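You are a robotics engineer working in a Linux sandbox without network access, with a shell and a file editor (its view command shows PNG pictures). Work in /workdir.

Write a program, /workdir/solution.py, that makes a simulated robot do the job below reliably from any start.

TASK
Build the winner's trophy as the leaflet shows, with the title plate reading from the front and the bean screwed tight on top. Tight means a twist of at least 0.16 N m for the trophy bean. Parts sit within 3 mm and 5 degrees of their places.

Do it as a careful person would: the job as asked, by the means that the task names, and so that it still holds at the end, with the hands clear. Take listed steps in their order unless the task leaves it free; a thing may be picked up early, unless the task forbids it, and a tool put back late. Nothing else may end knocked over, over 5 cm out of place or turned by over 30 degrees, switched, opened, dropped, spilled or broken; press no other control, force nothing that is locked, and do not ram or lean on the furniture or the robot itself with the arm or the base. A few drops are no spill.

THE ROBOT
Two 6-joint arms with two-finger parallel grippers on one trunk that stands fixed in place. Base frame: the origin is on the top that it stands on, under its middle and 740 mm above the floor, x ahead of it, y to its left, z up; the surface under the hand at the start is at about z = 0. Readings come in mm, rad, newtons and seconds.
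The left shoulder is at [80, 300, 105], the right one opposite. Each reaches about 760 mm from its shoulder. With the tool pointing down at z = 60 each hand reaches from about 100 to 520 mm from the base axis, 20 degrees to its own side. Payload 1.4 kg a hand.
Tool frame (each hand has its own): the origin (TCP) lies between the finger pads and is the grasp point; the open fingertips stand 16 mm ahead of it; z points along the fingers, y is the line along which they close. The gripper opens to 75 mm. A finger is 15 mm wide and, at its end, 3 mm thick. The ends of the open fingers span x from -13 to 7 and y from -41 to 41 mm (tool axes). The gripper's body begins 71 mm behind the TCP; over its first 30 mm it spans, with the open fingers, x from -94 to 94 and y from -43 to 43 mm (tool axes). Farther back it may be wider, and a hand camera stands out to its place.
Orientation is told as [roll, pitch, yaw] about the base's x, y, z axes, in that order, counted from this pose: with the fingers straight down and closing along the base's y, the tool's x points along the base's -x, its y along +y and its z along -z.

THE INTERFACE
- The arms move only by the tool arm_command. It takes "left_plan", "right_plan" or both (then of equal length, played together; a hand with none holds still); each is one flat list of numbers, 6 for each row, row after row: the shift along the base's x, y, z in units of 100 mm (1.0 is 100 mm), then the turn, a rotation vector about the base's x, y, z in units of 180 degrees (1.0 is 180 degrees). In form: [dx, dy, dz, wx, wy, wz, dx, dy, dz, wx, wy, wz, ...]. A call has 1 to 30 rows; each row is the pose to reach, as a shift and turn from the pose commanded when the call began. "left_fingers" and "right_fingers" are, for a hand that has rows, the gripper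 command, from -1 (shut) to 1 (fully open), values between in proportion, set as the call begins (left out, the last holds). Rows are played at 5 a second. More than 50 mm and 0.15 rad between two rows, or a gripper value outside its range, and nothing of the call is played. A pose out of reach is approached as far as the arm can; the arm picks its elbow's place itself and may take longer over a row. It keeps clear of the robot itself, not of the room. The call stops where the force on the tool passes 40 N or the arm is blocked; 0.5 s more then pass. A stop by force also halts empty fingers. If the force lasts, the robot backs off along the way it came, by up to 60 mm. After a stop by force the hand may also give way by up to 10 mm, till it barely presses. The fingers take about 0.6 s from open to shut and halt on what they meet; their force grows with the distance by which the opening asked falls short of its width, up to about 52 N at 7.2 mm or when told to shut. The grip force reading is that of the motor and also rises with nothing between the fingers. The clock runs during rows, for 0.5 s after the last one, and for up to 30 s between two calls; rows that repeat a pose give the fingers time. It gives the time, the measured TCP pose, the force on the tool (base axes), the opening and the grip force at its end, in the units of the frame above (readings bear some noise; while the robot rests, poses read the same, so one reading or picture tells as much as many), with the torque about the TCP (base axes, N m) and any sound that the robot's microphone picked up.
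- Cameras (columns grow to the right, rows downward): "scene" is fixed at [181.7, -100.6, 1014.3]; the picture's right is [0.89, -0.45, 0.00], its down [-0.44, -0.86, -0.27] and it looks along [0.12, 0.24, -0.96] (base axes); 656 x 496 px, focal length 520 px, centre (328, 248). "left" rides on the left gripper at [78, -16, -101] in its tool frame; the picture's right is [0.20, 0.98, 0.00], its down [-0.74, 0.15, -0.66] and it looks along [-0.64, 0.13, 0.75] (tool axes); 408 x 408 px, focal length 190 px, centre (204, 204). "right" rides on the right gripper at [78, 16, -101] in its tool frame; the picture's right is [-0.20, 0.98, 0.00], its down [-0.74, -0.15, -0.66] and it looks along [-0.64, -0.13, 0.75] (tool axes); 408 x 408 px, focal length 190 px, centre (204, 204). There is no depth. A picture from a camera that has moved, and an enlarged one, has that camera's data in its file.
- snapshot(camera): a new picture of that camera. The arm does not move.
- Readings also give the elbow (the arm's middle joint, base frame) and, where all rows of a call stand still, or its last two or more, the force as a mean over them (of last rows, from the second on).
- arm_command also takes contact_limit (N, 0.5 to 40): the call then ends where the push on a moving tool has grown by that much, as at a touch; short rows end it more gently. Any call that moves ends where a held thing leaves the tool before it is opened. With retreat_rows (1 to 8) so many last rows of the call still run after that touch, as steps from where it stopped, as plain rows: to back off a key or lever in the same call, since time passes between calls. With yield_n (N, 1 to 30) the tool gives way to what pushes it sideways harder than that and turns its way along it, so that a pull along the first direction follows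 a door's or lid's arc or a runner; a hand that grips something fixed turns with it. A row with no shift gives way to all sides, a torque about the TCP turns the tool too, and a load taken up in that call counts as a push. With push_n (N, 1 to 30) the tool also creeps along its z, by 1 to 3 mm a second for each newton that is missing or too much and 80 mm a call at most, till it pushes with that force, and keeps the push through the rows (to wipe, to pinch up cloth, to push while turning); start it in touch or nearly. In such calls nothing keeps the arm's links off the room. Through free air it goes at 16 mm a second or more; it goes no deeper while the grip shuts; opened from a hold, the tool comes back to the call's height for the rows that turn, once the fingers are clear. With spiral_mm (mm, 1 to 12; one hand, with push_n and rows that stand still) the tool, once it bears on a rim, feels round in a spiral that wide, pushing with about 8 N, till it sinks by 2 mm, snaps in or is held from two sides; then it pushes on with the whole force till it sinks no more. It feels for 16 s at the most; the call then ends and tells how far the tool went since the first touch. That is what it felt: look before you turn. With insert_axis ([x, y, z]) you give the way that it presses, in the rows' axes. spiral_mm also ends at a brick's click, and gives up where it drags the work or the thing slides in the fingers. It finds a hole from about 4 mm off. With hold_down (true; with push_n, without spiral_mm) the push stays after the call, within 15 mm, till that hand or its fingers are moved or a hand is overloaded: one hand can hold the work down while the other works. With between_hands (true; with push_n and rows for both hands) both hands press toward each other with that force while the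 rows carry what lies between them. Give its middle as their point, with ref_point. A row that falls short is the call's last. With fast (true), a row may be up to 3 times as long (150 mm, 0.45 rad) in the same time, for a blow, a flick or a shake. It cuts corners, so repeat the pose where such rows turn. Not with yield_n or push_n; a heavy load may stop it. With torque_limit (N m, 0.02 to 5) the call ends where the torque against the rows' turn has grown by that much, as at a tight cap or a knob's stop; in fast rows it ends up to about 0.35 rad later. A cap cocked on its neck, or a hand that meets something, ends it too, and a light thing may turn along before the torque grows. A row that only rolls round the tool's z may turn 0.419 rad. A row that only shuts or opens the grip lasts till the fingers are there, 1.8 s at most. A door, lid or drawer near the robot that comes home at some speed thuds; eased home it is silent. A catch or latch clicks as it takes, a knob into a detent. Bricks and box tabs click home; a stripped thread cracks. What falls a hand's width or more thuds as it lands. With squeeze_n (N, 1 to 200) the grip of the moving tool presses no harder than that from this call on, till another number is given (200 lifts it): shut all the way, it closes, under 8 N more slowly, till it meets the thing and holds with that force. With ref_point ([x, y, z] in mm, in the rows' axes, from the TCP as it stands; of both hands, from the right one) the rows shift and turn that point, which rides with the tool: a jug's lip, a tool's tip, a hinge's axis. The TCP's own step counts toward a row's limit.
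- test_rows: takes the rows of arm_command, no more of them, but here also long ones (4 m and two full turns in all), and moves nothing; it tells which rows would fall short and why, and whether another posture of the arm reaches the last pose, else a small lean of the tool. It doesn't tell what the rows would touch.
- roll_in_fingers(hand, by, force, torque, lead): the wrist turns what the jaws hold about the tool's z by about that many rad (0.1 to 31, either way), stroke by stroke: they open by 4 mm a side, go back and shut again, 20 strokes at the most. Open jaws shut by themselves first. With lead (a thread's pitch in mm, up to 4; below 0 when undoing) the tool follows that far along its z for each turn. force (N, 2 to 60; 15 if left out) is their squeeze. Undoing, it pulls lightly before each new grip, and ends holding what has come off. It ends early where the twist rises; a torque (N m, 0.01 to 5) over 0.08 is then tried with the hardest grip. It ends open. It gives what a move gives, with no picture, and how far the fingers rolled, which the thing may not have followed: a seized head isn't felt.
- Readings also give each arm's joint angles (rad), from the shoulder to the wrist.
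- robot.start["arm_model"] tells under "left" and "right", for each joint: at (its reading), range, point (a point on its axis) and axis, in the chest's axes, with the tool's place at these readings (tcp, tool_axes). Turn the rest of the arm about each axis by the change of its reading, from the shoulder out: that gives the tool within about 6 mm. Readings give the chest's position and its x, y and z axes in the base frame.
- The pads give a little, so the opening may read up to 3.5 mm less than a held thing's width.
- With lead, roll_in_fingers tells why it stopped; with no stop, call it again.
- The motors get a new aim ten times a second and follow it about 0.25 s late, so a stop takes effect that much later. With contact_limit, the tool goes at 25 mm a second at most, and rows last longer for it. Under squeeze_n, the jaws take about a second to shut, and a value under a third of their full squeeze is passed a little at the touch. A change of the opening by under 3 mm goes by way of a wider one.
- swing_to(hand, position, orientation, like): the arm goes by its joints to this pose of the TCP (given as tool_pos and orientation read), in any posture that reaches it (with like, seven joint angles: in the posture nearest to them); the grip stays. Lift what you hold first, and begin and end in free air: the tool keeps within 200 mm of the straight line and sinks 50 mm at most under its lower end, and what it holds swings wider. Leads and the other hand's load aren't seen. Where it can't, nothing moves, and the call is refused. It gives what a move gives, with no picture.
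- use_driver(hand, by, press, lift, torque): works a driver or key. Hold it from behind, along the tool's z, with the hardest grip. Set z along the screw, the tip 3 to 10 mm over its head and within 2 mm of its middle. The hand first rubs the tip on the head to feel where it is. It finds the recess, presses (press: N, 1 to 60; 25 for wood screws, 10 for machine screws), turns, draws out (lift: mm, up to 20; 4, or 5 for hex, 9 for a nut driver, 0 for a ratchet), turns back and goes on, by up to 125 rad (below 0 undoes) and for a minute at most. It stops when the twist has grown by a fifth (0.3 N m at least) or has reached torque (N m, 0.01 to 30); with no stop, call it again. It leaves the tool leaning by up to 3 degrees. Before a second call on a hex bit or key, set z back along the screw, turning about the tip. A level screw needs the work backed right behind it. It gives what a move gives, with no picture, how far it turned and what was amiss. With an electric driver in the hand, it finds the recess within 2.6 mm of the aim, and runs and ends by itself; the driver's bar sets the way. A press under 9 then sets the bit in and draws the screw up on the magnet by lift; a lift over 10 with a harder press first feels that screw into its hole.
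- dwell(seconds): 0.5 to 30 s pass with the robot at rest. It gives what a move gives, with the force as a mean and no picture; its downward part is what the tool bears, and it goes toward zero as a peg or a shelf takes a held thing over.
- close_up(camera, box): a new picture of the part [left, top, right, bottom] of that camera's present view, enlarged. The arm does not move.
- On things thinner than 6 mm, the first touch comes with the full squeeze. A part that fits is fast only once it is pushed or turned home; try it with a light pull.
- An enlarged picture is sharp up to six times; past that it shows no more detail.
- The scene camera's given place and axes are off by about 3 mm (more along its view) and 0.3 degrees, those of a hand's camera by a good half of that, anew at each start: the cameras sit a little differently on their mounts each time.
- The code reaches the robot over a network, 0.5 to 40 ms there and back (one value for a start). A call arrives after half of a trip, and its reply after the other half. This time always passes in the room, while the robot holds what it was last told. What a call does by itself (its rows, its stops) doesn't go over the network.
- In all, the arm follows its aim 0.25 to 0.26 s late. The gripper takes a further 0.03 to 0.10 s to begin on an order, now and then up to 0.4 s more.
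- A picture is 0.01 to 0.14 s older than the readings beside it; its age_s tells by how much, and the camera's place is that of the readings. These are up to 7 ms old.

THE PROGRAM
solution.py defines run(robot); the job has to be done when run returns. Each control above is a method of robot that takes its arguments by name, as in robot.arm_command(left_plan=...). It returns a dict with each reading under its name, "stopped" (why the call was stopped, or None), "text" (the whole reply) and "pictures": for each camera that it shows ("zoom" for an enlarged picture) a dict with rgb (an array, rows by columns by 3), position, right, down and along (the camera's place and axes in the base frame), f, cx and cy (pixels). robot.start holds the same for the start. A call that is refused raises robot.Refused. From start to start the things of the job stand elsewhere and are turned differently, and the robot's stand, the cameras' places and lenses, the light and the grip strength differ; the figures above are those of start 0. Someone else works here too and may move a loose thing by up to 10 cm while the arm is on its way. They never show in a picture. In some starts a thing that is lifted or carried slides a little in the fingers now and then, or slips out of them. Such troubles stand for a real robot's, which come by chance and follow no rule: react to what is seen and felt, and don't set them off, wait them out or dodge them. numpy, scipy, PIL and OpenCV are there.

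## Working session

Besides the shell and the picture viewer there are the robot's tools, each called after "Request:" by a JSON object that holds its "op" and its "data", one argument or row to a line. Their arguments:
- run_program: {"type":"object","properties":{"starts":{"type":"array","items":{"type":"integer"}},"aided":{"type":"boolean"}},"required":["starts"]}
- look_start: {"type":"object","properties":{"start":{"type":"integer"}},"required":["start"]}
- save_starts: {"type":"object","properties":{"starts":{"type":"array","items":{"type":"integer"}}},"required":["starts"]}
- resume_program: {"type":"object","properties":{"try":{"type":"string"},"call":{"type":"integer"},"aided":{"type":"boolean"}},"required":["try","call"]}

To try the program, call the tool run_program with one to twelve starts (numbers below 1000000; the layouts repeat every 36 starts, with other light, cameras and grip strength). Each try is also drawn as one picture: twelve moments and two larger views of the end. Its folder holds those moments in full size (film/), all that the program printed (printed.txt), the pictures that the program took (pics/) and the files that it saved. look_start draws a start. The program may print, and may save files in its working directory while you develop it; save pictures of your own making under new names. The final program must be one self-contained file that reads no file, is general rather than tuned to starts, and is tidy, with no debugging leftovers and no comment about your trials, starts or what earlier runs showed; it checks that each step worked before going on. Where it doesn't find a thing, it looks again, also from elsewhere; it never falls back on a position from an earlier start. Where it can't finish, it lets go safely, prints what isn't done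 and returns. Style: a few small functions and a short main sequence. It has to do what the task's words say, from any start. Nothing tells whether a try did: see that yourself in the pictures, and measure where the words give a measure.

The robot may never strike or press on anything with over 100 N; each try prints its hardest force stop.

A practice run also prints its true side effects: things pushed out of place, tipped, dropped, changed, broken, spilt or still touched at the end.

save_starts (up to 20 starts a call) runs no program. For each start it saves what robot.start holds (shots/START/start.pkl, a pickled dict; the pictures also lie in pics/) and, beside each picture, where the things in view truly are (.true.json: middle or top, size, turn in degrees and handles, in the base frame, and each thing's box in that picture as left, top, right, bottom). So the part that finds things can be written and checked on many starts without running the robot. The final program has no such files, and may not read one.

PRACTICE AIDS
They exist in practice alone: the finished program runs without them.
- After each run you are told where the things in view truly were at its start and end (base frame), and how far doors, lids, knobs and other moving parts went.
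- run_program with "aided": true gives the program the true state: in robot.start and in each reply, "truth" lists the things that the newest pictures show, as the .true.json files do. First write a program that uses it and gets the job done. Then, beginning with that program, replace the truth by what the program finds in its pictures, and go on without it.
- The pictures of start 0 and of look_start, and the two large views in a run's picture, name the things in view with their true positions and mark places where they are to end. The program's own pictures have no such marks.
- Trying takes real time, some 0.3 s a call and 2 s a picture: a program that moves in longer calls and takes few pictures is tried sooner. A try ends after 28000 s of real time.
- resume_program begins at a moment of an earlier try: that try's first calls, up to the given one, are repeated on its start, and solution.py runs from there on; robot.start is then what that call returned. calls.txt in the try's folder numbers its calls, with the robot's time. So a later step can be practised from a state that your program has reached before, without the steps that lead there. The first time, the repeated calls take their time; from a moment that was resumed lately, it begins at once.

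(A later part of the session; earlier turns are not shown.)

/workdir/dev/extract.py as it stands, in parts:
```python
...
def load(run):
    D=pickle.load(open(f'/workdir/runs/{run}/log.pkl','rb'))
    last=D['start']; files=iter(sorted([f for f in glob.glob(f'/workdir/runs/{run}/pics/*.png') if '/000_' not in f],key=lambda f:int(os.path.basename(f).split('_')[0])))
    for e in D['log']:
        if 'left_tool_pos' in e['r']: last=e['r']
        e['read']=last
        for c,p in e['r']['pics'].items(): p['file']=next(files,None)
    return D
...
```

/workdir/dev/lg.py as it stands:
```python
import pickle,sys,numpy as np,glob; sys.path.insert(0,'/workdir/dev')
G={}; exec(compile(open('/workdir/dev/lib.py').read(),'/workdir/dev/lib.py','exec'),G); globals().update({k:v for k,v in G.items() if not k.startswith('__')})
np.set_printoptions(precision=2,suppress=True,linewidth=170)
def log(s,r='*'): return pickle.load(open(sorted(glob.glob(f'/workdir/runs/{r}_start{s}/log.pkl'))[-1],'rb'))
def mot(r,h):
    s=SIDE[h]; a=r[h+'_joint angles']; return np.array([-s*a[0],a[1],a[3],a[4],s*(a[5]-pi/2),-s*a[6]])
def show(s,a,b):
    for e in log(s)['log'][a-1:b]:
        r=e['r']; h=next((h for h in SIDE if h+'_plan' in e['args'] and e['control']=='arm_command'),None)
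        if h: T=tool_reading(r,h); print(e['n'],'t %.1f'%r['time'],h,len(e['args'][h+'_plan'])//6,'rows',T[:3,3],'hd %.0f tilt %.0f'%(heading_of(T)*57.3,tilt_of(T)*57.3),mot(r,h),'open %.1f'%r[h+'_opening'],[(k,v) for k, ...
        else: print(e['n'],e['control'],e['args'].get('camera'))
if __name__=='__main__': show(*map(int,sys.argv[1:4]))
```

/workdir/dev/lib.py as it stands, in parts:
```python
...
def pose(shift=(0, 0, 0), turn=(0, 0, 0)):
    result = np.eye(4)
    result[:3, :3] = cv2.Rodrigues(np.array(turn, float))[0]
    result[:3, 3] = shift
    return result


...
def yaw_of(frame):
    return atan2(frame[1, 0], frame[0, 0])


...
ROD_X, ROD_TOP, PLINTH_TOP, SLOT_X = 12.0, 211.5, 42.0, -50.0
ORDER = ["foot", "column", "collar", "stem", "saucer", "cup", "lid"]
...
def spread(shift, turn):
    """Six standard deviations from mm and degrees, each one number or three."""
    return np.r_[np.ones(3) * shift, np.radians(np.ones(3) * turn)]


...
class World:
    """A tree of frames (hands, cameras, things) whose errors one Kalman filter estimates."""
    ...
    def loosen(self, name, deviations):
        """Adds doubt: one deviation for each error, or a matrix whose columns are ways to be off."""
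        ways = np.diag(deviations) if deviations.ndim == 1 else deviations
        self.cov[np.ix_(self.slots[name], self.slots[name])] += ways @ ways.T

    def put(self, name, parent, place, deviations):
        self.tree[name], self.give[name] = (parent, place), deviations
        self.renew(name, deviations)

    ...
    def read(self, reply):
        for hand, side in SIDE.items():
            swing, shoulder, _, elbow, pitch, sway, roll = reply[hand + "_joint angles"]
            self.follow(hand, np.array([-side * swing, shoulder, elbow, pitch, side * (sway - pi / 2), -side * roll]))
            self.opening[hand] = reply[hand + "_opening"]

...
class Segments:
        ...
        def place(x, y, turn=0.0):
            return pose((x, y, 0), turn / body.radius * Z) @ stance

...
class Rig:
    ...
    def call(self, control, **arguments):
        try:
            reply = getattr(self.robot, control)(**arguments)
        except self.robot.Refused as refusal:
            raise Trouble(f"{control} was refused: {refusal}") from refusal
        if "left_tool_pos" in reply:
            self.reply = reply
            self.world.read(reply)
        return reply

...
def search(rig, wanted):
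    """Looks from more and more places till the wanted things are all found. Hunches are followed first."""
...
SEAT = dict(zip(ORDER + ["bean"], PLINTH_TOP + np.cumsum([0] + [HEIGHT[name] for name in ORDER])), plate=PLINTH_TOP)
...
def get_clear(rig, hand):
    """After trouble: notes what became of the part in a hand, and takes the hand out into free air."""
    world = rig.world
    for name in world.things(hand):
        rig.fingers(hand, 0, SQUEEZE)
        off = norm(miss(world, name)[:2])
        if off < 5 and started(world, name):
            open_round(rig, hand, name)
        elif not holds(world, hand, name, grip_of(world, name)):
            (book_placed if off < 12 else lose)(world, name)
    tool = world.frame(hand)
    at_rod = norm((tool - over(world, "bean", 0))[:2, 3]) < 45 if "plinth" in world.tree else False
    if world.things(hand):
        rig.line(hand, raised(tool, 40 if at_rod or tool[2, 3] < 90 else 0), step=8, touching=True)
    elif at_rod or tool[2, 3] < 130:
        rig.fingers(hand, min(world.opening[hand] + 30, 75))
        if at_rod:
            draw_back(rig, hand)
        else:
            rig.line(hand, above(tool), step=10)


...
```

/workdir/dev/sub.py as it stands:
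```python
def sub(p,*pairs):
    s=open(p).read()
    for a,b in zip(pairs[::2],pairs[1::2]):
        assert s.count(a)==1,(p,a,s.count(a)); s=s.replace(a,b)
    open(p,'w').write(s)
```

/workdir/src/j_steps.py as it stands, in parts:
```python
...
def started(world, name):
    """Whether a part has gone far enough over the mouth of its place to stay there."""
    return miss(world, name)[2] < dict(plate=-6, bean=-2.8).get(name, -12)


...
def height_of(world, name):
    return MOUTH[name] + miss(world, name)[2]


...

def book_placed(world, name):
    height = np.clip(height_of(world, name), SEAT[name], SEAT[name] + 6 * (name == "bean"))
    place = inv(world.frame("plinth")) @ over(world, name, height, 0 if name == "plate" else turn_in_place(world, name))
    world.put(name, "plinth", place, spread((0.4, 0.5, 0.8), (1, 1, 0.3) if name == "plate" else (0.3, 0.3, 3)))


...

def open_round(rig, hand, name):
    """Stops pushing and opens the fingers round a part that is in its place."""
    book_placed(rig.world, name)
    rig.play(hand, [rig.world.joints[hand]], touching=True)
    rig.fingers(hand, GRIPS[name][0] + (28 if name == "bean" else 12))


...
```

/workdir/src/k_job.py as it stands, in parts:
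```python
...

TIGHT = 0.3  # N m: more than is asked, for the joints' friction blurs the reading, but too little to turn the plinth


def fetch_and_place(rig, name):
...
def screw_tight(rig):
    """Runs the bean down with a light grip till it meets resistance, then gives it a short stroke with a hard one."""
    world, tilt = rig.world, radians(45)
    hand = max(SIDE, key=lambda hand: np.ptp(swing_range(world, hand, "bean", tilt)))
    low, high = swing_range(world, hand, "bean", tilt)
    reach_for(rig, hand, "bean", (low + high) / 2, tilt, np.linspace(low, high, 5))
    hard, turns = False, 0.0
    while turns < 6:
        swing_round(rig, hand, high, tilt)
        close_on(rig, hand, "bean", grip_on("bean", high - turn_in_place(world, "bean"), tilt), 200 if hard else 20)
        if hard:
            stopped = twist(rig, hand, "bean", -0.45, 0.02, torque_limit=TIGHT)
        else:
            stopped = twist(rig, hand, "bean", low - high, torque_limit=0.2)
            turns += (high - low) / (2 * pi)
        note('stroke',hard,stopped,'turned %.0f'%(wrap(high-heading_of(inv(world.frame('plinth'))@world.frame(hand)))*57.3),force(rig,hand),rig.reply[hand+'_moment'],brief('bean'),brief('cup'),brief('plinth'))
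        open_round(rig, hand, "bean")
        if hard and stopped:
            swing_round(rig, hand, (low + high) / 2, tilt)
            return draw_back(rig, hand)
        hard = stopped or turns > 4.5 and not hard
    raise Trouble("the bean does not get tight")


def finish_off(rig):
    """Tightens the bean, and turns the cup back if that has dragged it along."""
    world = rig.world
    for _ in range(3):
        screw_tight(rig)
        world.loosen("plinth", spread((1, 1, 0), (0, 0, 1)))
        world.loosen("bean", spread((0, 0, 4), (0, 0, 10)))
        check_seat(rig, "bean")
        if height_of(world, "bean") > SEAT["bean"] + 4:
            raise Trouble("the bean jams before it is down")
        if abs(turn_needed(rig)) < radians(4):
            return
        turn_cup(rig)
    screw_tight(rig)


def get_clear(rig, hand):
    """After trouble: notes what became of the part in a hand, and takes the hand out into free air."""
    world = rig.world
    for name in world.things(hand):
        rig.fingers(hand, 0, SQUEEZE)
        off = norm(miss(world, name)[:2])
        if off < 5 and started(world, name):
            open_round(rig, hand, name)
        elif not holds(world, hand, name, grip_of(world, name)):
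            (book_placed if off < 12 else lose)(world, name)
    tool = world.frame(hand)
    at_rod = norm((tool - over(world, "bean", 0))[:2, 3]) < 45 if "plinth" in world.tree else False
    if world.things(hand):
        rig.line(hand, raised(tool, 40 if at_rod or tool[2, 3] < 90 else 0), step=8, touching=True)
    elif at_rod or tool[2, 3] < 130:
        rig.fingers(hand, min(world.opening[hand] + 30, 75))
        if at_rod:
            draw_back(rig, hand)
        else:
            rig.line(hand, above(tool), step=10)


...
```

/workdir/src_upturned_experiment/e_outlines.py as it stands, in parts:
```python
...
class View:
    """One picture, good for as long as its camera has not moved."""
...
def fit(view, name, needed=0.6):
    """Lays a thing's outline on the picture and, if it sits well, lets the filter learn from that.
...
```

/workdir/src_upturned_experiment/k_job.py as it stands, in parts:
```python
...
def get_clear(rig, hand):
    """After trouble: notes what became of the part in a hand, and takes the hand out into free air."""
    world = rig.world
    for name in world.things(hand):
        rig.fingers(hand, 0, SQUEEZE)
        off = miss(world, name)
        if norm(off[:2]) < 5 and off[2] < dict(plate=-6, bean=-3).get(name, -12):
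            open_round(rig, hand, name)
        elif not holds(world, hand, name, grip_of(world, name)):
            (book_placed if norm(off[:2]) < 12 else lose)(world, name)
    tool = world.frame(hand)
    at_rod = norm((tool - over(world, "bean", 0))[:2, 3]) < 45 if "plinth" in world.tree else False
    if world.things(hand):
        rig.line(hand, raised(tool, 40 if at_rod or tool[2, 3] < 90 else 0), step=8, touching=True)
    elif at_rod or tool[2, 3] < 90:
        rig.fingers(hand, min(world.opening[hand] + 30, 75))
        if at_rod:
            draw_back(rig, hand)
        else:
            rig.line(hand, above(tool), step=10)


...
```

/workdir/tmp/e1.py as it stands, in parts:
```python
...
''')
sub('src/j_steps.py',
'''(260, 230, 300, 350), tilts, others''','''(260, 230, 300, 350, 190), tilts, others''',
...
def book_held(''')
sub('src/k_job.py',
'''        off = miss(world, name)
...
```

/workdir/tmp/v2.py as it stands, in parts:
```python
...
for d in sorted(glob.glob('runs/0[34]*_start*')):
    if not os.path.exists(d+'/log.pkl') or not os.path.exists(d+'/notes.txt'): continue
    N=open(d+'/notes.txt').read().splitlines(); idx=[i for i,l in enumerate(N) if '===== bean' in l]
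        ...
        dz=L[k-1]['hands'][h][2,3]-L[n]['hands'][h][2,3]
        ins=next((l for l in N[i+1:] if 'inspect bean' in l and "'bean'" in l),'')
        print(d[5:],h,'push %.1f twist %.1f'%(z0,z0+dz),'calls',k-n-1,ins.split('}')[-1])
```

```bash
cd /workdir && export OMP_NUM_THREADS=1; ls runs/045_start204/pics | sed -n '200,206p'; grep -n "class View" -A22 src/e_outlines.py; cat > tmp/v10.py <<'E'
import sys; sys.path.insert(0,'dev')
from lg import *
import re,json,cv2
G['note']=lambda *a:0
for d in sorted(glob.glob('runs/04[35]_start*')):
    N=open(d+'/notes.txt').read().splitlines(); i=next((i for i,l in enumerate(N) if 'stroke True True' in l),None)
    if i is None: continue
    l=next(l for l in N[i:] if 'inspect bean' in l); n=int(l[1:l.index(']')]); cam=l.split()[3]; ty=int(re.search(r' y(-?\d+)',l).group(1))
    D=pickle.load(open(d+'/log.pkl','rb')); e=D['log'][n-1]
    if not e['tree']: print(d,'no pic'); continue
    T=e['tree']; w=World(D['start']); w.read([x for x in D['log'][:n] if 'left_tool_pos' in x['r']][-1]['r'])
    w.put('plinth',None,T['plinth'][1],spread(.3,.1)); w.put(cam+' camera',None,T[cam+' camera'][1],spread(.8,.15))
    for k in ORDER+['bean']: w.put(k,'plinth',inv(T['plinth'][1])@T[k][1],spread(.4,.3))
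    f=glob.glob(d+'/pics/%03d_*.png'%n)
    if not f: print(d,'nofile'); continue
    p=dict(e['r']['pics']['zoom'],rgb=cv2.imread(f[0])[...,::-1].copy()); v=View(w,cam,p); fit(v,'lid',.55)
    by=yaw_of(T['bean'][1])*57.3; out=[]
    for y in range(0,180,30):
        w.put('bean','plinth',pose((ROD_X,0,SEAT['bean']+.7),radians(y)*Z),spread((.4,.5,1.5),(.3,.3,10))); out.append(fit(v,'bean',2))
    print(d[5:],cam,'true',ty%180,'booked %.0f h %.1f'%(by%180,T['bean'][1][2,3]-201),np.array(out),'best',30*np.argmax(out))
E
python tmp/v10.py
```

```text
256_zoom.png
260_zoom.json
260_zoom.png
261_zoom.json
261_zoom.png
271_zoom.json
271_zoom.png
6:class View:
7-    """One picture, good for as long as its camera has not moved."""
8-
9-    def __init__(self, world, camera, picture):
10-        self.world, self.camera, self.rgb = world, camera + " camera", picture["rgb"]
11-        self.focal, self.centre = picture["f"], np.array([picture["cx"], picture["cy"]])
12-        self.size = np.array(self.rgb.shape[1::-1])
13-        self.colour = self.rgb.astype(np.float32) @ CHANNELS
14-
15-    def project(self, points):
16-        """Pixels and depths of points in the base frame."""
17-        local = carry(inv(self.world.frame(self.camera)), points)
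18-        return local[..., :2] / np.maximum(local[..., 2:], 1) * self.focal + self.centre, local[..., 2]
19-
20-    def ground(self, pixels, height=0.0):
21-        """Where the sight lines through these pixels come down to that height."""
22-        frame = self.world.frame(self.camera)
23-        rays = np.c_[(pixels - self.centre) / self.focal, np.ones(len(pixels))] @ frame[:3, :3].T
24-        return frame[:3, 3] + rays * (height - frame[2, 3]) / np.minimum(rays[:, 2:], -0.01)
25-
26-    def within(self, pixels, border=3):
27-        return ((pixels > border) & (pixels < self.size - border)).all(-1)
28-
runs/043_start177 nofile
runs/043_start178 nofile
runs/043_start185 nofile
runs/043_start187 nofile
runs/043_start188 nofile
runs/043_start190 nofile
runs/043_start192 nofile
runs/043_start193 nofile
runs/043_start194 nofile
runs/043_start195 nofile
runs/045_start188 nofile
runs/045_start189 nofile
runs/045_start196 nofile
runs/045_start197 nofile
runs/045_start198 nofile
runs/045_start199 nofile
runs/045_start200 nofile
runs/045_start201 nofile
runs/045_start202 nofile
runs/045_start203 nofile
runs/045_start204 nofile
```

```bash
cd /workdir && ls runs/045_start204/pics | grep png | tr '\n' ' ' | tail -c 1200; ls runs/045_start189/pics | grep png | tr '\n' ' ' | tail -c 300; grep -c . runs/045_start189/calls.txt; tail -12 runs/045_start189/calls.txt; tail -5 runs/045_start189/notes.txt
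```

```text
ng 539_zoom.png 540_zoom.png 542_left.png 543_zoom.png 544_zoom.png 545_zoom.png 547_right.png 548_zoom.png 549_zoom.png 550_zoom.png 552_left.png 553_zoom.png 555_right.png 556_zoom.png 558_left.png 559_zoom.png 560_zoom.png 562_right.png 563_zoom.png 564_zoom.png 565_zoom.png 566_zoom.png 567_scene.png 568_zoom.png 569_zoom.png 570_zoom.png 571_zoom.png 572_zoom.png 574_left.png 575_zoom.png 577_right.png 578_zoom.png 579_zoom.png 581_left.png 582_zoom.png 583_zoom.png 585_right.png 586_zoom.png 587_zoom.png 588_zoom.png 590_left.png 591_zoom.png 592_zoom.png 593_zoom.png 594_zoom.png 595_zoom.png 597_right.png 598_zoom.png 599_zoom.png 601_left.png 602_zoom.png 603_zoom.png 604_zoom.png 605_zoom.png 607_right.png 608_zoom.png 612_left.png 615_right.png 616_zoom.png 617_zoom.png 618_zoom.png 619_scene.png 620_zoom.png 621_zoom.png 622_zoom.png 624_left.png 626_right.png 628_left.png 629_zoom.png 630_zoom.png 631_zoom.png 633_right.png 634_zoom.png 635_zoom.png 637_left.png 638_zoom.png 639_zoom.png 640_zoom.png 642_right.png 643_zoom.png 644_zoom.png 645_zoom.png 646_zoom.png 647_zoom.png 648_scene.png 649_zoom.png 650_zoom.png 651_zoom.png 652_zoom.png 653_zoom.png 654_zoom.png  332_zoom.png 333_zoom.png 334_zoom.png 335_zoom.png 341_zoom.png 343_zoom.png 353_zoom.png 354_zoom.png 357_zoom.png 358_zoom.png 361_zoom.png 362_zoom.png 368_zoom.png 373_zoom.png 376_zoom.png 385_zoom.png 388_zoom.png 397_zoom.png 403_zoom.png 404_zoom.png 484_zoom.png 485_zoom.png 486_zoom.png 442
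431 715.7 s arm_command
432 717.0 s arm_command
433 719.6 s arm_command
434 721.5 s arm_command
435 721.5 s close_up
436 721.9 s close_up
437 722.4 s close_up
438 723.8 s arm_command
439 727.1 s arm_command
440 730.7 s arm_command
441 731.6 s arm_command
442 732.6 s arm_command
[437]    fit right saucer share 0.93 side 0.4 depth 0.1 (d 307 f 826)
[437]    fit right cup share 0.85 side 0.3 depth -0.8 (d 300 f 826)
[437] handle right -90 lead 15.3 <cup 252 89 165 y-89 t0> plinth est 0.1 <plinth 240 100 105 y-90 t0>
[437] DONE bean wall 1547
[438] SAVED bean 723.8
```

```bash
cd /workdir && export OMP_NUM_THREADS=1; python - <<'E'
s=open('tmp/v10.py').read()
s=s.replace("f=glob.glob(d+'/pics/%03d_*.png'%n)","z=e['r']['pics']['zoom']; f=[j[:-4]+'png' for j in sorted(glob.glob(d+'/pics/*_zoom.json'))[::-1] if int(j.split('/')[-1][:3])>=n for J in [json.load(open(j))] if abs(J['f']-z['f'])<.1 and abs(J['cx']-z['cx'])<.1 and np.allclose(J['position'],z['position'],atol=.11)][-1:]")
open('tmp/v10.py','w').write(s)
E
cat runs/045_start189/pics/484_zoom.json | head -c 400; echo; python tmp/v10.py
```

```text
{"position": [114.6, 210.2, 307.3], "right": [0.5839, 0.7867, -0.2005], "down": [0.1683, 0.1243, 0.9778], "along": [0.7942, -0.6047, -0.0598], "f": 550.7, "cx": 202.6, "cy": 379.1, "age_s": 0.037}
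043_start177 left true 108 booked 83 h 1.6 [0.84 0.48 0.86 0.85 0.78 0.76] best 60
043_start178 left true 64 booked 64 h 6.0 [0.63 0.71 0.62 0.6  0.62 0.64] best 30
043_start185 left true 47 booked 159 h 5.9 [0.54 0.58 0.56 0.67 0.45 0.47] best 90
043_start187 left true 73 booked 74 h 4.6 [0.65 0.65 0.67 0.62 0.36 0.51] best 60
043_start188 left true 64 booked 74 h 6.0 [0.65 0.69 0.63 0.63 0.44 0.49] best 30
043_start190 left true 72 booked 31 h 5.3 [0.51 0.61 0.63 0.7  0.61 0.49] best 90
043_start192 left true 103 booked 84 h 6.0 [0.59 0.56 0.68 0.81 0.81 0.64] best 90
043_start193 left true 55 booked 23 h 6.0 [0.63 0.73 0.52 0.67 0.66 0.42] best 30
043_start194 left true 66 booked 69 h 6.0 [0.69 0.63 0.74 0.73 0.7  0.42] best 60
043_start195 left true 53 booked 9 h 5.2 [0.75 0.73 0.66 0.76 0.71 0.54] best 90
045_start188 left true 59 booked 146 h 6.0 [0.62 0.69 0.67 0.59 0.42 0.46] best 30
045_start189 left true 81 booked 40 h 5.6 [0.42 0.56 0.62 0.68 0.66 0.5 ] best 90
045_start196 left true 93 booked 84 h 0.0 [0.91 0.42 0.83 0.83 0.73 0.89] best 0
045_start197 left true 61 booked 51 h 5.1 [0.6  0.7  0.7  0.48 0.51 0.33] best 30
045_start198 left true 54 booked 32 h 6.0 [0.67 0.68 0.66 0.74 0.7  0.41] best 90
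045_start199 left true 67 booked 32 h 5.7 [0.68 0.77 0.74 0.75 0.61 0.77] best 30
045_start200 left true 16 booked 145 h 1.5 [0.68 0.64 0.66 0.62 0.63 0.71] best 150
045_start201 left true 60 booked 41 h 6.0 [0.66 0.67 0.69 0.68 0.67 0.43] best 60
045_start202 left true 152 booked 154 h 5.2 [0.88 0.7  0.46 0.58 0.81 0.86] best 0
045_start203 left true 131 booked 98 h 1.4 [0.94 0.7  0.26 0.95 0.9  0.9 ] best 90
045_start204 left true 47 booked 131 h 5.3 [0.68 0.73 0.63 0.61 0.45 0.67] best 30
```

```bash
cd /workdir && export OMP_NUM_THREADS=1 && python - <<'E'
import sys; sys.path.insert(0,'dev')
from sub import sub
sub('src/j_steps.py',
'''def book_placed(world, name):
    height = np.clip(height_of(world, name), SEAT[name], SEAT[name] + 6 * (name == "bean"))
''','''def book_placed(world, name, height=None):
    height = np.clip(height or height_of(world, name), SEAT[name], SEAT[name] + 6 * (name == "bean"))
''',
'''def open_round(rig, hand, name):
    """Stops pushing and opens the fingers round a part that is in its place."""
    book_placed(rig.world, name)
''','''def open_round(rig, hand, name, height=None):
    """Stops pushing and opens the fingers round a part that is in its place."""
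    book_placed(rig.world, name, height)
''')
sub('src/k_job.py',
'''but too little to turn the plinth
''','''but too little to turn the plinth
PITCH = 1.25
''',
'''    hard, turns = False, 0.0
''','''    hard, turns, height = False, 0.0, height_of(world, "bean")
''',
'''        open_round(rig, hand, "bean")
''','''        open_round(rig, hand, "bean", height - PITCH * turns)
''',
'''world.loosen("bean", spread((0, 0, 4), (0, 0, 10)))''','''world.loosen("bean", spread(1, (0, 0, 25)))''',
'''(book_placed if off < 12 else lose)''','''(book_placed if off < (25 if started(world, name) else 12) else lose)''')
E
grep -n "TROUBLE\|While" -B6 runs/045_start196/notes.txt | grep -v "   fit" | cut -c1-200 | sed -n 1,60p; grep -n "TROUBLE" -B4 -A6 runs/045_start202/notes.txt | cut -c1-200
```

```text
166-[157] !! every row is in reach 
169-[165] closed collar 40.3 [-0.44 -0.32  0.63] [ 0.11 -0.48  0.19] [-0.45 -0.25  1.36]
170-[167] ===== collar right tilt 35 ends 0.0 heading 55
171-[168] STOPPED stopped in row 7 (right hand): the held thing left the tool; the commanded pose is now the measured one
172:[168] TROUBLE collar the right arm was stopped: stopped in row 7 (right hand): the held thing left the tool; the commanded pose is now the measured one <collar 126 9 6 y20 t0>
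--
279-[282] inspect saucer left {'saucer', 'plinth'} [-0.13 -0.09 -0.13] <saucer 302 50 136 y4 t0>
280-[282] DONE saucer wall 693
281-[283] SAVED saucer 382.2
282-[285] !! every row is in reach 
284:[288] TROUBLE cup the cup is not where it was <cup 139 103 19 y-175 t0>
392-[378]    fit left plinth share 0.83 side 0.3 depth -0.2 (d 297 f 441)
393-[378]    fit left cup share 0.83 side 0.1 depth 0.0 (d 174 f 441)
394-[378]    fit left lid share 0.46 side 0.0 depth 0.0 (d 139 f 441)
395-[378] seen {'cup', 'plinth'} [ 7.82 -1.63 30.84] sd [9.07 6.26 8.95] in hand [0. 0. 0. 0. 0. 0.]
396:[378] TROUBLE lid the lid is not seen in the fingers <lid 309 149 252 y-136 t3>
397-[384] ===== lid left tilt 42 ends 0.0 heading -31
398-[387]    fit right plinth share 0.79 side 1.2 depth 0.1 (d 356 f 995)
399-[387]    fit right cup share 0.74 side 0.2 depth -0.1 (d 271 f 995)
400-[387]    fit right lid share 0.91 side 1.1 depth -0.5 (d 252 f 995)
401-[388]    fit left plinth share 0.89 side 0.5 depth 0.1 (d 300 f 607)
402-[388]    fit left cup share 0.77 side 0.4 depth 0.2 (d 180 f 607)
```

```bash
cd /workdir && export OMP_NUM_THREADS=1; sed -n 372,404p runs/045_start202/notes.txt | cut -c1-170; python dev/lg.py 202 369 388; python dev/lg.py 196 167 173;  python dev/lg.py 196 285 293
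```

```text
[365]    fit left lid share 0.90 side 1.1 depth -0.3 (d 143 f 706)
[368] closed lid 22.3 [-0.28 -1.21  0.46] [ 0.04 -0.07 -0.07] [-0.2   0.08  1.9 ]
[370] ===== lid left tilt 42 ends 0.0 heading -31
[373]    fit right plinth share 0.85 side 0.9 depth -0.1 (d 358 f 995)
[373]    fit right cup share 0.76 side 0.5 depth -0.0 (d 272 f 995)
[373]    fit right lid share 0.29 side 0.0 depth 0.0 (d 255 f 995)
[374]    fit left plinth share 0.86 side 0.9 depth 0.2 (d 297 f 567)
[374]    fit left cup share 0.77 side 1.0 depth -0.1 (d 174 f 567)
[374]    fit left lid share 0.30 side 0.0 depth 0.0 (d 139 f 567)
[374] seen {'cup', 'plinth'} [ 8.09 -1.81 31.03] sd [1.67 1.13 1.57] in hand [0. 0. 0. 0. 0. 0.]
[375]    fit right plinth share 0.84 side 0.3 depth -0.0 (d 357 f 936)
[375]    fit right cup share 0.74 side 0.1 depth -0.1 (d 272 f 936)
[375]    fit right lid share 0.27 side 0.0 depth 0.0 (d 254 f 936)
[376]    fit left plinth share 0.75 side 0.2 depth 0.1 (d 297 f 525)
[376]    fit left cup share 0.82 side 0.3 depth 0.0 (d 174 f 525)
[376]    fit left lid share 0.46 side 0.0 depth 0.0 (d 139 f 525)
[376] seen {'cup', 'plinth'} [ 7.93 -1.83 31.12] sd [3.54 2.44 3.47] in hand [0. 0. 0. 0. 0. 0.]
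[377]    fit right plinth share 0.83 side 0.2 depth -0.0 (d 357 f 784)
[377]    fit right cup share 0.73 side 0.1 depth -0.1 (d 271 f 784)
[377]    fit right lid share 0.38 side 0.0 depth 0.0 (d 254 f 784)
[378]    fit left plinth share 0.83 side 0.3 depth -0.2 (d 297 f 441)
[378]    fit left cup share 0.83 side 0.1 depth 0.0 (d 174 f 441)
[378]    fit left lid share 0.46 side 0.0 depth 0.0 (d 139 f 441)
[378] seen {'cup', 'plinth'} [ 7.82 -1.63 30.84] sd [9.07 6.26 8.95] in hand [0. 0. 0. 0. 0. 0.]
[378] TROUBLE lid the lid is not seen in the fingers <lid 309 149 252 y-136 t3>
[384] ===== lid left tilt 42 ends 0.0 heading -31
[387]    fit right plinth share 0.79 side 1.2 depth 0.1 (d 356 f 995)
[387]    fit right cup share 0.74 side 0.2 depth -0.1 (d 271 f 995)
[387]    fit right lid share 0.91 side 1.1 depth -0.5 (d 252 f 995)
[388]    fit left plinth share 0.89 side 0.5 depth 0.1 (d 300 f 607)
[388]    fit left cup share 0.77 side 0.4 depth 0.2 (d 180 f 607)
[388]    fit left lid share 0.83 side 0.4 depth -0.4 (d 138 f 607)
[388] seen {'cup', 'plinth', 'lid'} [-2.38  1.46 27.18] sd [0.38 0.34 0.3 ] in hand [ 0.1   1.52  1.49  5.4  -1.38  6.27]
369 t 492.4 left 5 rows [  78.1 -159.    44.2] hd -104 tilt 40 [-1.48  0.35  1.85  0.27 -0.21  0.27] open 22.3 []
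370 t 493.8 left 4 rows [  78.2 -149.8   82.2] hd -104 tilt 38 [-1.48  0.29  1.75  0.47 -0.21  0.27] open 22.3 []
371 t 497.6 left 15 rows [310.  159.4 259.8] hd -31 tilt 42 [-0.52 -0.33  1.68  1.06  0.01  0.03] open 22.3 []
372 t 501.9 right 18 rows [244.1  45.4 284.7] hd 63 tilt 58 [ 1.08 -0.18  1.65  0.66 -0.   -0.03] open 75.0 []
373 close_up right
374 close_up left
375 close_up right
376 close_up left
377 close_up right
378 close_up left
379 t 506.8 left 7 rows [302.7 163.4 254. ] hd -31 tilt 40 [-0.53 -0.34  1.68  1.1   0.01  0.03] open 22.3 []
380 t 508.7 left 7 rows [302.9 165.  292.7] hd -31 tilt 39 [-0.52 -0.25  1.45  1.26  0.02  0.03] open 22.3 []
381 t 510.7 left 7 rows [302.9 164.9 292.8] hd -31 tilt 39 [-0.52 -0.25  1.45  1.26  0.02  0.03] open 22.3 []
382 t 512.4 left 6 rows [304.3 167.3 331.2] hd -30 tilt 39 [-0.51 -0.15  1.17  1.43  0.02  0.03] open 22.3 []
383 t 515.2 left 11 rows [320.2 478.3 362.5] hd 35 tilt 60 [ 0.6  -0.31  1.41  1.   -0.   -0.01] open 22.3 []
384 t 519.4 right 18 rows [ 317.7 -481.5  363.1] hd -36 tilt 60 [-0.61 -0.32  1.42  0.99 -0.01  0.01] open 75.0 []
385 t 522.3 left 11 rows [301.3 160.7 255.2] hd -32 tilt 40 [-0.54 -0.33  1.68  1.11  0.01  0.04] open 22.3 []
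386 t 526.6 right 18 rows [240.6  47.9 284.1] hd 64 tilt 58 [ 1.08 -0.18  1.65  0.65  0.03 -0.03] open 75.0 []
387 close_up right
388 close_up left
167 t 220.8 right 3 rows [195.7 -64.3  89.3] hd 60 tilt 35 [ 1.03 -0.39  2.35  0.57  0.03  0.01] open 40.3 []
168 t 223.0 right 17 rows [209.5  -6.8 255.5] hd 65 tilt 52 [ 1.08 -0.35  1.82  0.76  0.04 -0.02] open 0.5 [('stopped', 'stopped in row 7 (right hand): the held thing left the tool; the commanded pose is now the measured one')]
169 t 225.0 right 7 rows [210.9  -7.5 255.2] hd 64 tilt 52 [ 1.08 -0.35  1.82  0.76  0.04 -0.03] open 0.5 []
170 t 225.9 left 2 rows [320.4 479.  364.5] hd 35 tilt 60 [ 0.6  -0.31  1.4   1.    0.01 -0.01] open 46.3 []
171 t 229.7 right 16 rows [ 321.9 -482.5  357.4] hd -35 tilt 59 [-0.6  -0.29  1.4   1.01 -0.01  0.  ] open 0.5 []
172 t 234.0 right 18 rows [188.5 -17.1 147.4] hd 63 tilt 16 [1.12 0.06 1.66 1.15 0.03 0.04] open 0.5 []
173 snapshot right
285 test_rows None
286 t 389.3 left 18 rows [321.9 483.9 359.2] hd 36 tilt 59 [ 0.6  -0.3   1.41  0.99  0.03 -0.  ] open 39.5 []
287 t 393.1 right 16 rows [152.8  49.1 108.7] hd -17 tilt 32 [ 1.45  0.39  1.43  1.42 -0.54  1.77] open 74.9 []
288 close_up right
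289 t 394.4 right 3 rows [153.6  50.2 109.9] hd -17 tilt 33 [ 1.45  0.4   1.42  1.43 -0.56  1.78] open 74.9 []
290 t 395.6 right 3 rows [153.6  50.2 110. ] hd -17 tilt 33 [ 1.45  0.4   1.42  1.43 -0.56  1.78] open 74.9 []
291 t 396.5 left 2 rows [323.2 478.6 363.3] hd 34 tilt 60 [ 0.6  -0.3   1.4   1.   -0.01 -0.  ] open 39.5 []
292 t 402.3 right 25 rows [ 323.7 -479.1  362.4] hd -35 tilt 59 [-0.59 -0.29  1.39  1.01 -0.02  0.01] open 74.9 []
293 t 403.3 right 2 rows [ 322.  -481.1  363. ] hd -35 tilt 60 [-0.61 -0.3   1.39  1.    0.    0.  ] open 74.9 []
```

```bash
cd /workdir && export OMP_NUM_THREADS=1 && python - <<'E'
import sys; sys.path.insert(0,'dev')
from sub import sub
sub('src/k_job.py',"    elif at_rod or tool[2, 3] < 130:","    elif at_rod or tool[2, 3] < 90:")
E
cat src/[a-z]_*.py > dev/lib.py && (timeout 500 python dev/dry.py 9 2 & timeout 500 python dev/dry.py 29 14; wait); python dev/final.py && python -m pyflakes solution.py 2>&1 | head; grep -n "note\|TRUTH\|truth\|open(" solution.py; cp solution.py tmp/final_v2.py; rm -rf src_bak7; cp -r src src_bak7
```

```text
29 sim 444s calls 227 pics 90 cpu 21s relay:bean
9 sim 414s calls 210 pics 84 cpu 35s 
14 sim 418s calls 223 pics 89 cpu 19s tight:lid/6(self,approach,start 40 end 6) relay:lid
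2 sim 415s calls 224 pics 92 cpu 21s cupturn146 cupturn20
BIG fit 51
BIG route 40
word open 5
1927 lines
python3.13: No module named pyflakes
1860:    """After trouble: notes what became of the part in a hand, and takes the hand out into free air."""
```

Request:
{"op": "run_program", "data": {
  "starts": [205,206,207,208,209,210,211,212,213,214,215,216],
  "aided": false
}}

```text
start 205: the program ran to its end; ended at 904 s after 522 calls; force stops 0; side effects: none; picture: runs/046_start205/film.png
truly, at the start (base frame, mm): title plate middle [297.0, 294.0, 26.0], turned -81.0 degrees; trophy foot middle [254.0, -200.0, 9.0], turned 174.0 degrees; trophy column middle [203.0, 202.0, 17.0], turned 162.0 degrees; trophy collar middle [346.0, -107.0, 6.0], turned -95.0 degrees; trophy stem middle [357.0, 146.0, 10.0], turned 139.0 degrees; trophy saucer middle [141.0, -117.0, 10.0], turned -67.0 degrees; trophy cup middle [205.0, 419.0, 19.0], turned 178.0 degrees; trophy lid middle [170.0, -413.0, 9.0], turned -94.0 degrees; trophy bean middle [329.0, -307.0, 29.0], turned 59.0 degrees; plate rest middle [297.0, 294.0, 9.0], turned -81.0 degrees; leaflet middle [539.0, 176.0, 133.0], turned -81.0 degrees; trophy plinth middle [290.0, 50.0, 105.0], turned -90.0 degrees
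truly, at the end (base frame, mm): title plate middle [240.0, 51.0, 60.0], turned -90.0 degrees; trophy foot middle [302.0, 49.0, 51.0], turned -117.0 degrees; trophy column middle [302.0, 49.0, 77.0], turned 95.0 degrees; trophy collar middle [303.0, 50.0, 100.0], turned -87.0 degrees; trophy stem middle [303.0, 50.0, 116.0], turned 171.0 degrees; trophy saucer middle [302.0, 51.0, 136.0], turned -33.0 degrees; trophy cup middle [302.0, 40.0, 165.0], turned -90.0 degrees; trophy lid middle [302.0, 51.0, 192.0], turned 76.0 degrees; trophy bean middle [302.0, 50.0, 229.0], turned -63.0 degrees; plate rest middle [295.0, 294.0, 9.0], turned -81.0 degrees
Trouble with the collar: the collar is not where it was
The trophy is built and the bean is tight.

start 206: the program ran to its end; ended at 876 s after 528 calls; force stops 0; side effects: none; picture: runs/046_start206/film.png
truly, at the start (base frame, mm): title plate middle [254.0, -20.0, 26.0], turned -83.0 degrees; trophy foot middle [462.0, -246.0, 9.0], turned -123.0 degrees; trophy column middle [84.0, -147.0, 17.0], turned 7.0 degrees; trophy collar middle [373.0, -285.0, 6.0], turned 172.0 degrees; trophy stem middle [112.0, 10.0, 10.0], turned -76.0 degrees; trophy saucer middle [142.0, -431.0, 10.0], turned 73.0 degrees; trophy cup middle [412.0, 133.0, 19.0], turned 33.0 degrees; trophy lid middle [314.0, -420.0, 9.0], turned 84.0 degrees; trophy bean middle [233.0, -281.0, 29.0], turned -56.0 degrees; trophy plinth middle [290.0, -150.0, 105.0], turned -90.0 degrees; leaflet middle [636.0, -153.0, 133.0], turned -94.0 degrees; plate rest middle [254.0, -20.0, 9.0], turned -83.0 degrees
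truly, at the end (base frame, mm): title plate middle [240.0, -151.0, 60.0], turned -90.0 degrees; trophy foot middle [302.0, -149.0, 51.0], turned -133.0 degrees; trophy column middle [303.0, -150.0, 77.0], turned -91.0 degrees; trophy collar middle [303.0, -149.0, 100.0], turned -173.0 degrees; trophy stem middle [303.0, -149.0, 116.0], turned -148.0 degrees; trophy saucer middle [301.0, -150.0, 136.0], turned -129.0 degrees; trophy cup middle [303.0, -160.0, 165.0], turned -88.0 degrees; trophy lid middle [302.0, -151.0, 192.0], turned 137.0 degrees; trophy bean middle [302.0, -150.0, 230.0], turned -117.0 degrees
Trouble with the collar: the collar is not where it was
The trophy is built and the bean is tight.

start 207: the program ran to its end; ended at 774 s after 450 calls; force stops 0; side effects: none; picture: runs/046_start207/film.png
truly, at the start (base frame, mm): title plate middle [295.0, 100.0, 26.0], turned -104.0 degrees; trophy foot middle [257.0, -327.0, 9.0], turned 44.0 degrees; trophy column middle [420.0, -168.0, 17.0], turned 153.0 degrees; trophy collar middle [336.0, -182.0, 6.0], turned 130.0 degrees; trophy stem middle [452.0, 372.0, 10.0], turned 27.0 degrees; trophy saucer middle [95.0, -106.0, 10.0], turned 33.0 degrees; trophy cup middle [116.0, 16.0, 19.0], turned 112.0 degrees; trophy lid middle [417.0, -433.0, 9.0], turned 156.0 degrees; trophy bean middle [528.0, -430.0, 29.0], turned -79.0 degrees; plate rest middle [295.0, 100.0, 9.0], turned -104.0 degrees; leaflet middle [586.0, -124.0, 133.0], turned -92.0 degrees; trophy plinth middle [290.0, -50.0, 105.0], turned -90.0 degrees
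truly, at the end (base frame, mm): title plate middle [240.0, -50.0, 60.0], turned -90.0 degrees; trophy foot middle [302.0, -49.0, 51.0], turned -169.0 degrees; trophy column middle [302.0, -49.0, 77.0], turned 161.0 degrees; trophy collar middle [302.0, -50.0, 100.0], turned 151.0 degrees; trophy stem middle [302.0, -50.0, 116.0], turned -38.0 degrees; trophy saucer middle [301.0, -49.0, 136.0], turned 44.0 degrees; trophy cup middle [303.0, -60.0, 165.0], turned -89.0 degrees; trophy lid middle [302.0, -49.0, 192.0], turned -136.0 degrees; trophy bean middle [302.0, -50.0, 230.0], turned -24.0 degrees
Trouble with the bean: the bean is not where it was
The trophy is built and the bean is tight.

start 208: the program ran to its end; ended at 773 s after 465 calls; force stops 0; side effects: none; picture: runs/046_start208/film.png
truly, at the start (base frame, mm): title plate middle [305.0, 136.0, 26.0], turned -92.0 degrees; trophy foot middle [254.0, -420.0, 9.0], turned -21.0 degrees; trophy column middle [465.0, 46.0, 17.0], turned -124.0 degrees; trophy collar middle [423.0, -218.0, 6.0], turned -66.0 degrees; trophy stem middle [386.0, 353.0, 10.0], turned 150.0 degrees; trophy saucer middle [153.0, -174.0, 10.0], turned 158.0 degrees; trophy cup middle [222.0, 249.0, 19.0], turned 21.0 degrees; trophy lid middle [498.0, -315.0, 9.0], turned 109.0 degrees; trophy bean middle [458.0, -434.0, 29.0], turned 63.0 degrees; plate rest middle [305.0, 136.0, 9.0], turned -92.0 degrees; trophy plinth middle [290.0, -50.0, 105.0], turned -90.0 degrees; leaflet middle [657.0, -47.0, 133.0], turned -90.0 degrees
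truly, at the end (base frame, mm): title plate middle [241.0, -51.0, 60.0], turned -89.0 degrees; trophy foot middle [303.0, -50.0, 51.0], turned 137.0 degrees; trophy column middle [302.0, -51.0, 77.0], turned -118.0 degrees; trophy collar middle [303.0, -50.0, 100.0], turned -28.0 degrees; trophy stem middle [303.0, -51.0, 116.0], turned 88.0 degrees; trophy saucer middle [302.0, -49.0, 136.0], turned 74.0 degrees; trophy cup middle [304.0, -61.0, 165.0], turned -87.0 degrees; trophy lid middle [303.0, -50.0, 192.0], turned 158.0 degrees; trophy bean middle [302.0, -50.0, 230.0], turned 54.0 degrees
The trophy is built and the bean is tight.

start 209: the program ran to its end; ended at 888 s after 538 calls; force stops 0; side effects: none; picture: runs/046_start209/film.png
truly, at the start (base frame, mm): title plate middle [419.0, 374.0, 26.0], turned -110.0 degrees; trophy foot middle [147.0, -156.0, 9.0], turned -37.0 degrees; trophy column middle [166.0, -19.0, 17.0], turned 86.0 degrees; trophy collar middle [294.0, -145.0, 6.0], turned 65.0 degrees; trophy stem middle [358.0, 263.0, 10.0], turned 97.0 degrees; trophy saucer middle [309.0, -40.0, 10.0], turned 20.0 degrees; trophy cup middle [254.0, 498.0, 19.0], turned -45.0 degrees; trophy lid middle [459.0, -15.0, 9.0], turned 93.0 degrees; trophy bean middle [257.0, -295.0, 29.0], turned -126.0 degrees; plate rest middle [419.0, 374.0, 9.0], turned -110.0 degrees; trophy plinth middle [290.0, 150.0, 105.0], turned -90.0 degrees; leaflet middle [621.0, 114.0, 133.0], turned -86.0 degrees
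truly, at the end (base frame, mm): title plate middle [240.0, 150.0, 60.0], turned -90.0 degrees; trophy foot middle [302.0, 150.0, 51.0], turned 43.0 degrees; trophy column middle [303.0, 149.0, 77.0], turned 128.0 degrees; trophy collar middle [302.0, 149.0, 100.0], turned -164.0 degrees; trophy saucer middle [302.0, 149.0, 136.0], turned 28.0 degrees; trophy cup middle [303.0, 140.0, 165.0], turned -89.0 degrees; trophy lid middle [303.0, 150.0, 192.0], turned 87.0 degrees; trophy bean middle [302.0, 150.0, 230.0], turned -106.0 degrees; plate rest middle [420.0, 373.0, 9.0], turned -109.0 degrees
Trouble with the collar: the left arm was stopped: stopped in row 4 (left hand): the held thing left the tool; the commanded pose is now the measured one
Trouble with the saucer: the left arm was stopped: stopped in row 5 (left hand): the held thing left the tool; the commanded pose is now the measured one
Trouble with the bean: the left arm was stopped: stopped in row 13 (left hand): the held thing left the tool; the commanded pose is now the measured one
The trophy is built and the bean is tight.

start 210: the program ran to its end; ended at 920 s after 505 calls; force stops 0; side effects: none; picture: runs/046_start210/film.png
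truly, at the start (base frame, mm): title plate middle [312.0, 440.0, 26.0], turned -84.0 degrees; trophy foot middle [140.0, -62.0, 9.0], turned 26.0 degrees; trophy column middle [235.0, 553.0, 17.0], turned -116.0 degrees; trophy collar middle [409.0, 228.0, 6.0], turned -178.0 degrees; trophy stem middle [251.0, 393.0, 10.0], turned 97.0 degrees; trophy saucer middle [101.0, 159.0, 10.0], turned 82.0 degrees; trophy cup middle [380.0, 621.0, 19.0], turned -101.0 degrees; trophy lid middle [335.0, -4.0, 9.0], turned -155.0 degrees; trophy bean middle [271.0, -226.0, 29.0], turned -4.0 degrees; plate rest middle [312.0, 440.0, 9.0], turned -84.0 degrees; trophy plinth middle [291.0, 250.0, 105.0], turned -89.0 degrees
truly, at the end (base frame, mm): title plate middle [241.0, 250.0, 60.0], turned -90.0 degrees; trophy foot middle [303.0, 250.0, 51.0], turned 123.0 degrees; trophy saucer middle [303.0, 249.0, 136.0], turned 78.0 degrees; trophy cup middle [304.0, 240.0, 165.0], turned -89.0 degrees; trophy lid middle [304.0, 250.0, 192.0], turned -120.0 degrees; trophy bean middle [303.0, 250.0, 230.0], turned 91.0 degrees; plate rest middle [308.0, 439.0, 9.0], turned -84.0 degrees; trophy plinth middle [291.0, 250.0, 105.0], turned -89.0 degrees
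Trouble with the cup: the cup is not where it was
The trophy is built and the bean is tight.

start 211: the program ran to its end; ended at 734 s after 450 calls; force stops 0; side effects: none; picture: runs/046_start211/film.png
truly, at the start (base frame, mm): title plate middle [300.0, 309.0, 26.0], turned -93.0 degrees; trophy foot middle [113.0, -136.0, 9.0], turned -166.0 degrees; trophy column middle [216.0, 476.0, 17.0], turned -55.0 degrees; trophy collar middle [434.0, -360.0, 6.0], turned -150.0 degrees; trophy stem middle [421.0, 132.0, 10.0], turned -99.0 degrees; trophy saucer middle [168.0, -283.0, 10.0], turned 99.0 degrees; trophy cup middle [435.0, 214.0, 19.0], turned -82.0 degrees; trophy lid middle [351.0, -141.0, 9.0], turned 90.0 degrees; trophy bean middle [365.0, -258.0, 29.0], turned 20.0 degrees; plate rest middle [300.0, 309.0, 9.0], turned -93.0 degrees; trophy plinth middle [290.0, 50.0, 105.0], turned -90.0 degrees; leaflet middle [637.0, 9.0, 133.0], turned -90.0 degrees
truly, at the end (base frame, mm): title plate middle [240.0, 51.0, 60.0], turned -90.0 degrees; trophy foot middle [302.0, 50.0, 51.0], turned -71.0 degrees; trophy collar middle [303.0, 50.0, 100.0], turned -82.0 degrees; trophy stem middle [302.0, 50.0, 116.0], turned -59.0 degrees; trophy saucer middle [302.0, 51.0, 136.0], turned 171.0 degrees; trophy cup middle [303.0, 40.0, 165.0], turned -88.0 degrees; trophy lid middle [302.0, 51.0, 192.0], turned 117.0 degrees; trophy bean middle [302.0, 50.0, 230.0], turned 37.0 degrees; plate rest middle [299.0, 309.0, 9.0], turned -93.0 degrees
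The trophy is built and the bean is tight.

start 212: the program ran to its end; ended at 785 s after 472 calls; force stops 0; side effects: none; picture: runs/046_start212/film.png
truly, at the start (base frame, mm): title plate middle [342.0, 143.0, 26.0], turned -115.0 degrees; trophy foot middle [248.0, -372.0, 9.0], turned -88.0 degrees; trophy column middle [208.0, 193.0, 17.0], turned -33.0 degrees; trophy collar middle [445.0, 0.0, 6.0], turned 97.0 degrees; trophy stem middle [115.0, 33.0, 10.0], turned -153.0 degrees; trophy saucer middle [371.0, -244.0, 10.0], turned 94.0 degrees; trophy cup middle [436.0, 289.0, 19.0], turned -17.0 degrees; trophy lid middle [59.0, -104.0, 9.0], turned 132.0 degrees; trophy bean middle [354.0, -443.0, 29.0], turned 157.0 degrees; plate rest middle [342.0, 143.0, 9.0], turned -115.0 degrees; trophy plinth middle [290.0, -50.0, 105.0], turned -90.0 degrees; leaflet middle [627.0, -9.0, 133.0], turned -85.0 degrees
truly, at the end (base frame, mm): title plate middle [242.0, -47.0, 60.0], turned -92.0 degrees; trophy foot middle [304.0, -50.0, 51.0], turned 70.0 degrees; trophy column middle [304.0, -49.0, 77.0], turned -100.0 degrees; trophy collar middle [304.0, -49.0, 100.0], turned 77.0 degrees; trophy stem middle [304.0, -49.0, 116.0], turned -131.0 degrees; trophy saucer middle [304.0, -48.0, 136.0], turned 126.0 degrees; trophy cup middle [304.0, -58.0, 164.0], turned -93.0 degrees; trophy lid middle [304.0, -48.0, 192.0], turned 136.0 degrees; trophy bean middle [304.0, -49.0, 229.0], turned 120.0 degrees
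The trophy is built and the bean is tight.

start 213: the program ran to its end; ended at 886 s after 522 calls; force stops 0; side effects: none; picture: runs/046_start213/film.png
truly, at the start (base frame, mm): title plate middle [458.0, 99.0, 26.0], turned -73.0 degrees; trophy foot middle [201.0, -346.0, 9.0], turned 109.0 degrees; trophy column middle [70.0, -77.0, 17.0], turned -135.0 degrees; trophy collar middle [262.0, 124.0, 6.0], turned -172.0 degrees; trophy stem middle [79.0, 60.0, 10.0], turned 60.0 degrees; trophy saucer middle [260.0, -158.0, 10.0], turned 91.0 degrees; trophy cup middle [332.0, 214.0, 19.0], turned 97.0 degrees; trophy lid middle [474.0, -240.0, 9.0], turned 5.0 degrees; trophy bean middle [434.0, -69.0, 29.0], turned -27.0 degrees; plate rest middle [458.0, 99.0, 9.0], turned -73.0 degrees; leaflet middle [658.0, -104.0, 133.0], turned -90.0 degrees; trophy plinth middle [290.0, 0.0, 105.0], turned -90.0 degrees
truly, at the end (base frame, mm): title plate middle [240.0, -1.0, 60.0], turned -90.0 degrees; trophy foot middle [301.0, -1.0, 51.0], turned -36.0 degrees; trophy column middle [303.0, -1.0, 77.0], turned 171.0 degrees; trophy collar middle [302.0, -1.0, 100.0], turned 174.0 degrees; trophy stem middle [303.0, -1.0, 116.0], turned 129.0 degrees; trophy saucer middle [301.0, 1.0, 136.0], turned 135.0 degrees; trophy cup middle [302.0, -11.0, 165.0], turned -90.0 degrees; trophy lid middle [301.0, 0.0, 192.0], turned 48.0 degrees; trophy bean middle [302.0, 0.0, 230.0], turned -97.0 degrees
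Trouble with the foot: the right arm was stopped: stopped in row 8 (right hand): the held thing left the tool; the commanded pose is now the measured one
Trouble with the cup: the cup is not where it was
The trophy is built and the bean is tight.

start 214: the program ran to its end; ended at 840 s after 511 calls; force stops 0; side effects: none; picture: runs/046_start214/film.png
truly, at the start (base frame, mm): title plate middle [306.0, 201.0, 26.0], turned -73.0 degrees; trophy foot middle [379.0, -387.0, 9.0], turned -174.0 degrees; trophy column middle [98.0, 144.0, 17.0], turned 45.0 degrees; trophy collar middle [176.0, 64.0, 6.0], turned -18.0 degrees; trophy stem middle [257.0, 111.0, 10.0], turned -140.0 degrees; trophy saucer middle [264.0, -189.0, 10.0], turned 166.0 degrees; trophy cup middle [512.0, 231.0, 19.0], turned -31.0 degrees; trophy lid middle [220.0, -361.0, 9.0], turned -6.0 degrees; trophy bean middle [367.0, -235.0, 29.0], turned -65.0 degrees; plate rest middle [306.0, 201.0, 9.0], turned -73.0 degrees; leaflet middle [625.0, -132.0, 133.0], turned -80.0 degrees; trophy plinth middle [290.0, 0.0, 105.0], turned -90.0 degrees
truly, at the end (base frame, mm): title plate middle [240.0, 0.0, 60.0], turned -90.0 degrees; trophy foot middle [303.0, 0.0, 51.0], turned -65.0 degrees; trophy saucer middle [302.0, 0.0, 136.0], turned 152.0 degrees; trophy cup middle [302.0, -10.0, 164.0], turned -91.0 degrees; trophy lid middle [302.0, 1.0, 192.0], turned -10.0 degrees; trophy bean middle [302.0, 0.0, 229.0], turned 129.0 degrees; plate rest middle [305.0, 201.0, 9.0], turned -73.0 degrees
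The trophy is built and the bean is tight.

start 215: the program ran to its end; ended at 744 s after 437 calls; force stops 0; side effects: none; picture: runs/046_start215/film.png
truly, at the start (base frame, mm): title plate middle [322.0, 55.0, 26.0], turned -115.0 degrees; trophy foot middle [144.0, -425.0, 9.0], turned 63.0 degrees; trophy column middle [323.0, 180.0, 17.0], turned -66.0 degrees; trophy collar middle [369.0, -162.0, 6.0], turned 97.0 degrees; trophy stem middle [248.0, 215.0, 10.0], turned 70.0 degrees; trophy saucer middle [263.0, -247.0, 10.0], turned 168.0 degrees; trophy cup middle [360.0, 293.0, 19.0], turned -95.0 degrees; trophy lid middle [373.0, -246.0, 9.0], turned 140.0 degrees; trophy bean middle [292.0, -349.0, 29.0], turned 130.0 degrees; trophy plinth middle [240.0, -100.0, 105.0], turned -90.0 degrees; plate rest middle [322.0, 55.0, 9.0], turned -115.0 degrees; leaflet middle [546.0, 35.0, 133.0], turned -85.0 degrees
truly, at the end (base frame, mm): title plate middle [190.0, -99.0, 60.0], turned -90.0 degrees; trophy column middle [252.0, -101.0, 77.0], turned -115.0 degrees; trophy saucer middle [251.0, -100.0, 136.0], turned 154.0 degrees; trophy cup middle [253.0, -110.0, 165.0], turned -89.0 degrees; trophy lid middle [253.0, -100.0, 192.0], turned 176.0 degrees; trophy bean middle [252.0, -100.0, 230.0], turned -133.0 degrees
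The trophy is built and the bean is tight.

start 216: the program ran to its end; ended at 798 s after 509 calls; force stops 0; side effects: none; picture: runs/046_start216/film.png
truly, at the start (base frame, mm): title plate middle [432.0, 252.0, 26.0], turned -61.0 degrees; trophy foot middle [237.0, -98.0, 9.0], turned -177.0 degrees; trophy column middle [338.0, 414.0, 17.0], turned 112.0 degrees; trophy collar middle [423.0, -18.0, 6.0], turned 132.0 degrees; trophy stem middle [345.0, 147.0, 10.0], turned -50.0 degrees; trophy saucer middle [133.0, -138.0, 10.0], turned -102.0 degrees; trophy cup middle [236.0, 219.0, 19.0], turned 79.0 degrees; trophy lid middle [344.0, -103.0, 9.0], turned 103.0 degrees; trophy bean middle [289.0, -239.0, 29.0], turned -129.0 degrees; plate rest middle [432.0, 252.0, 9.0], turned -61.0 degrees; trophy plinth middle [290.0, 50.0, 105.0], turned -90.0 degrees; leaflet middle [648.0, 135.0, 133.0], turned -81.0 degrees
truly, at the end (base frame, mm): title plate middle [241.0, 50.0, 60.0], turned -90.0 degrees; trophy foot middle [301.0, 49.0, 51.0], turned -166.0 degrees; trophy stem middle [303.0, 49.0, 116.0], turned -11.0 degrees; trophy saucer middle [302.0, 51.0, 136.0], turned -174.0 degrees; trophy cup middle [302.0, 39.0, 165.0], turned -88.0 degrees; trophy lid middle [301.0, 50.0, 192.0], turned 124.0 degrees; trophy bean middle [302.0, 50.0, 230.0], turned -163.0 degrees; plate rest middle [430.0, 251.0, 9.0], turned -60.0 degrees
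Trouble with the cup: the cup is not where it was
The trophy is built and the bean is tight.
```

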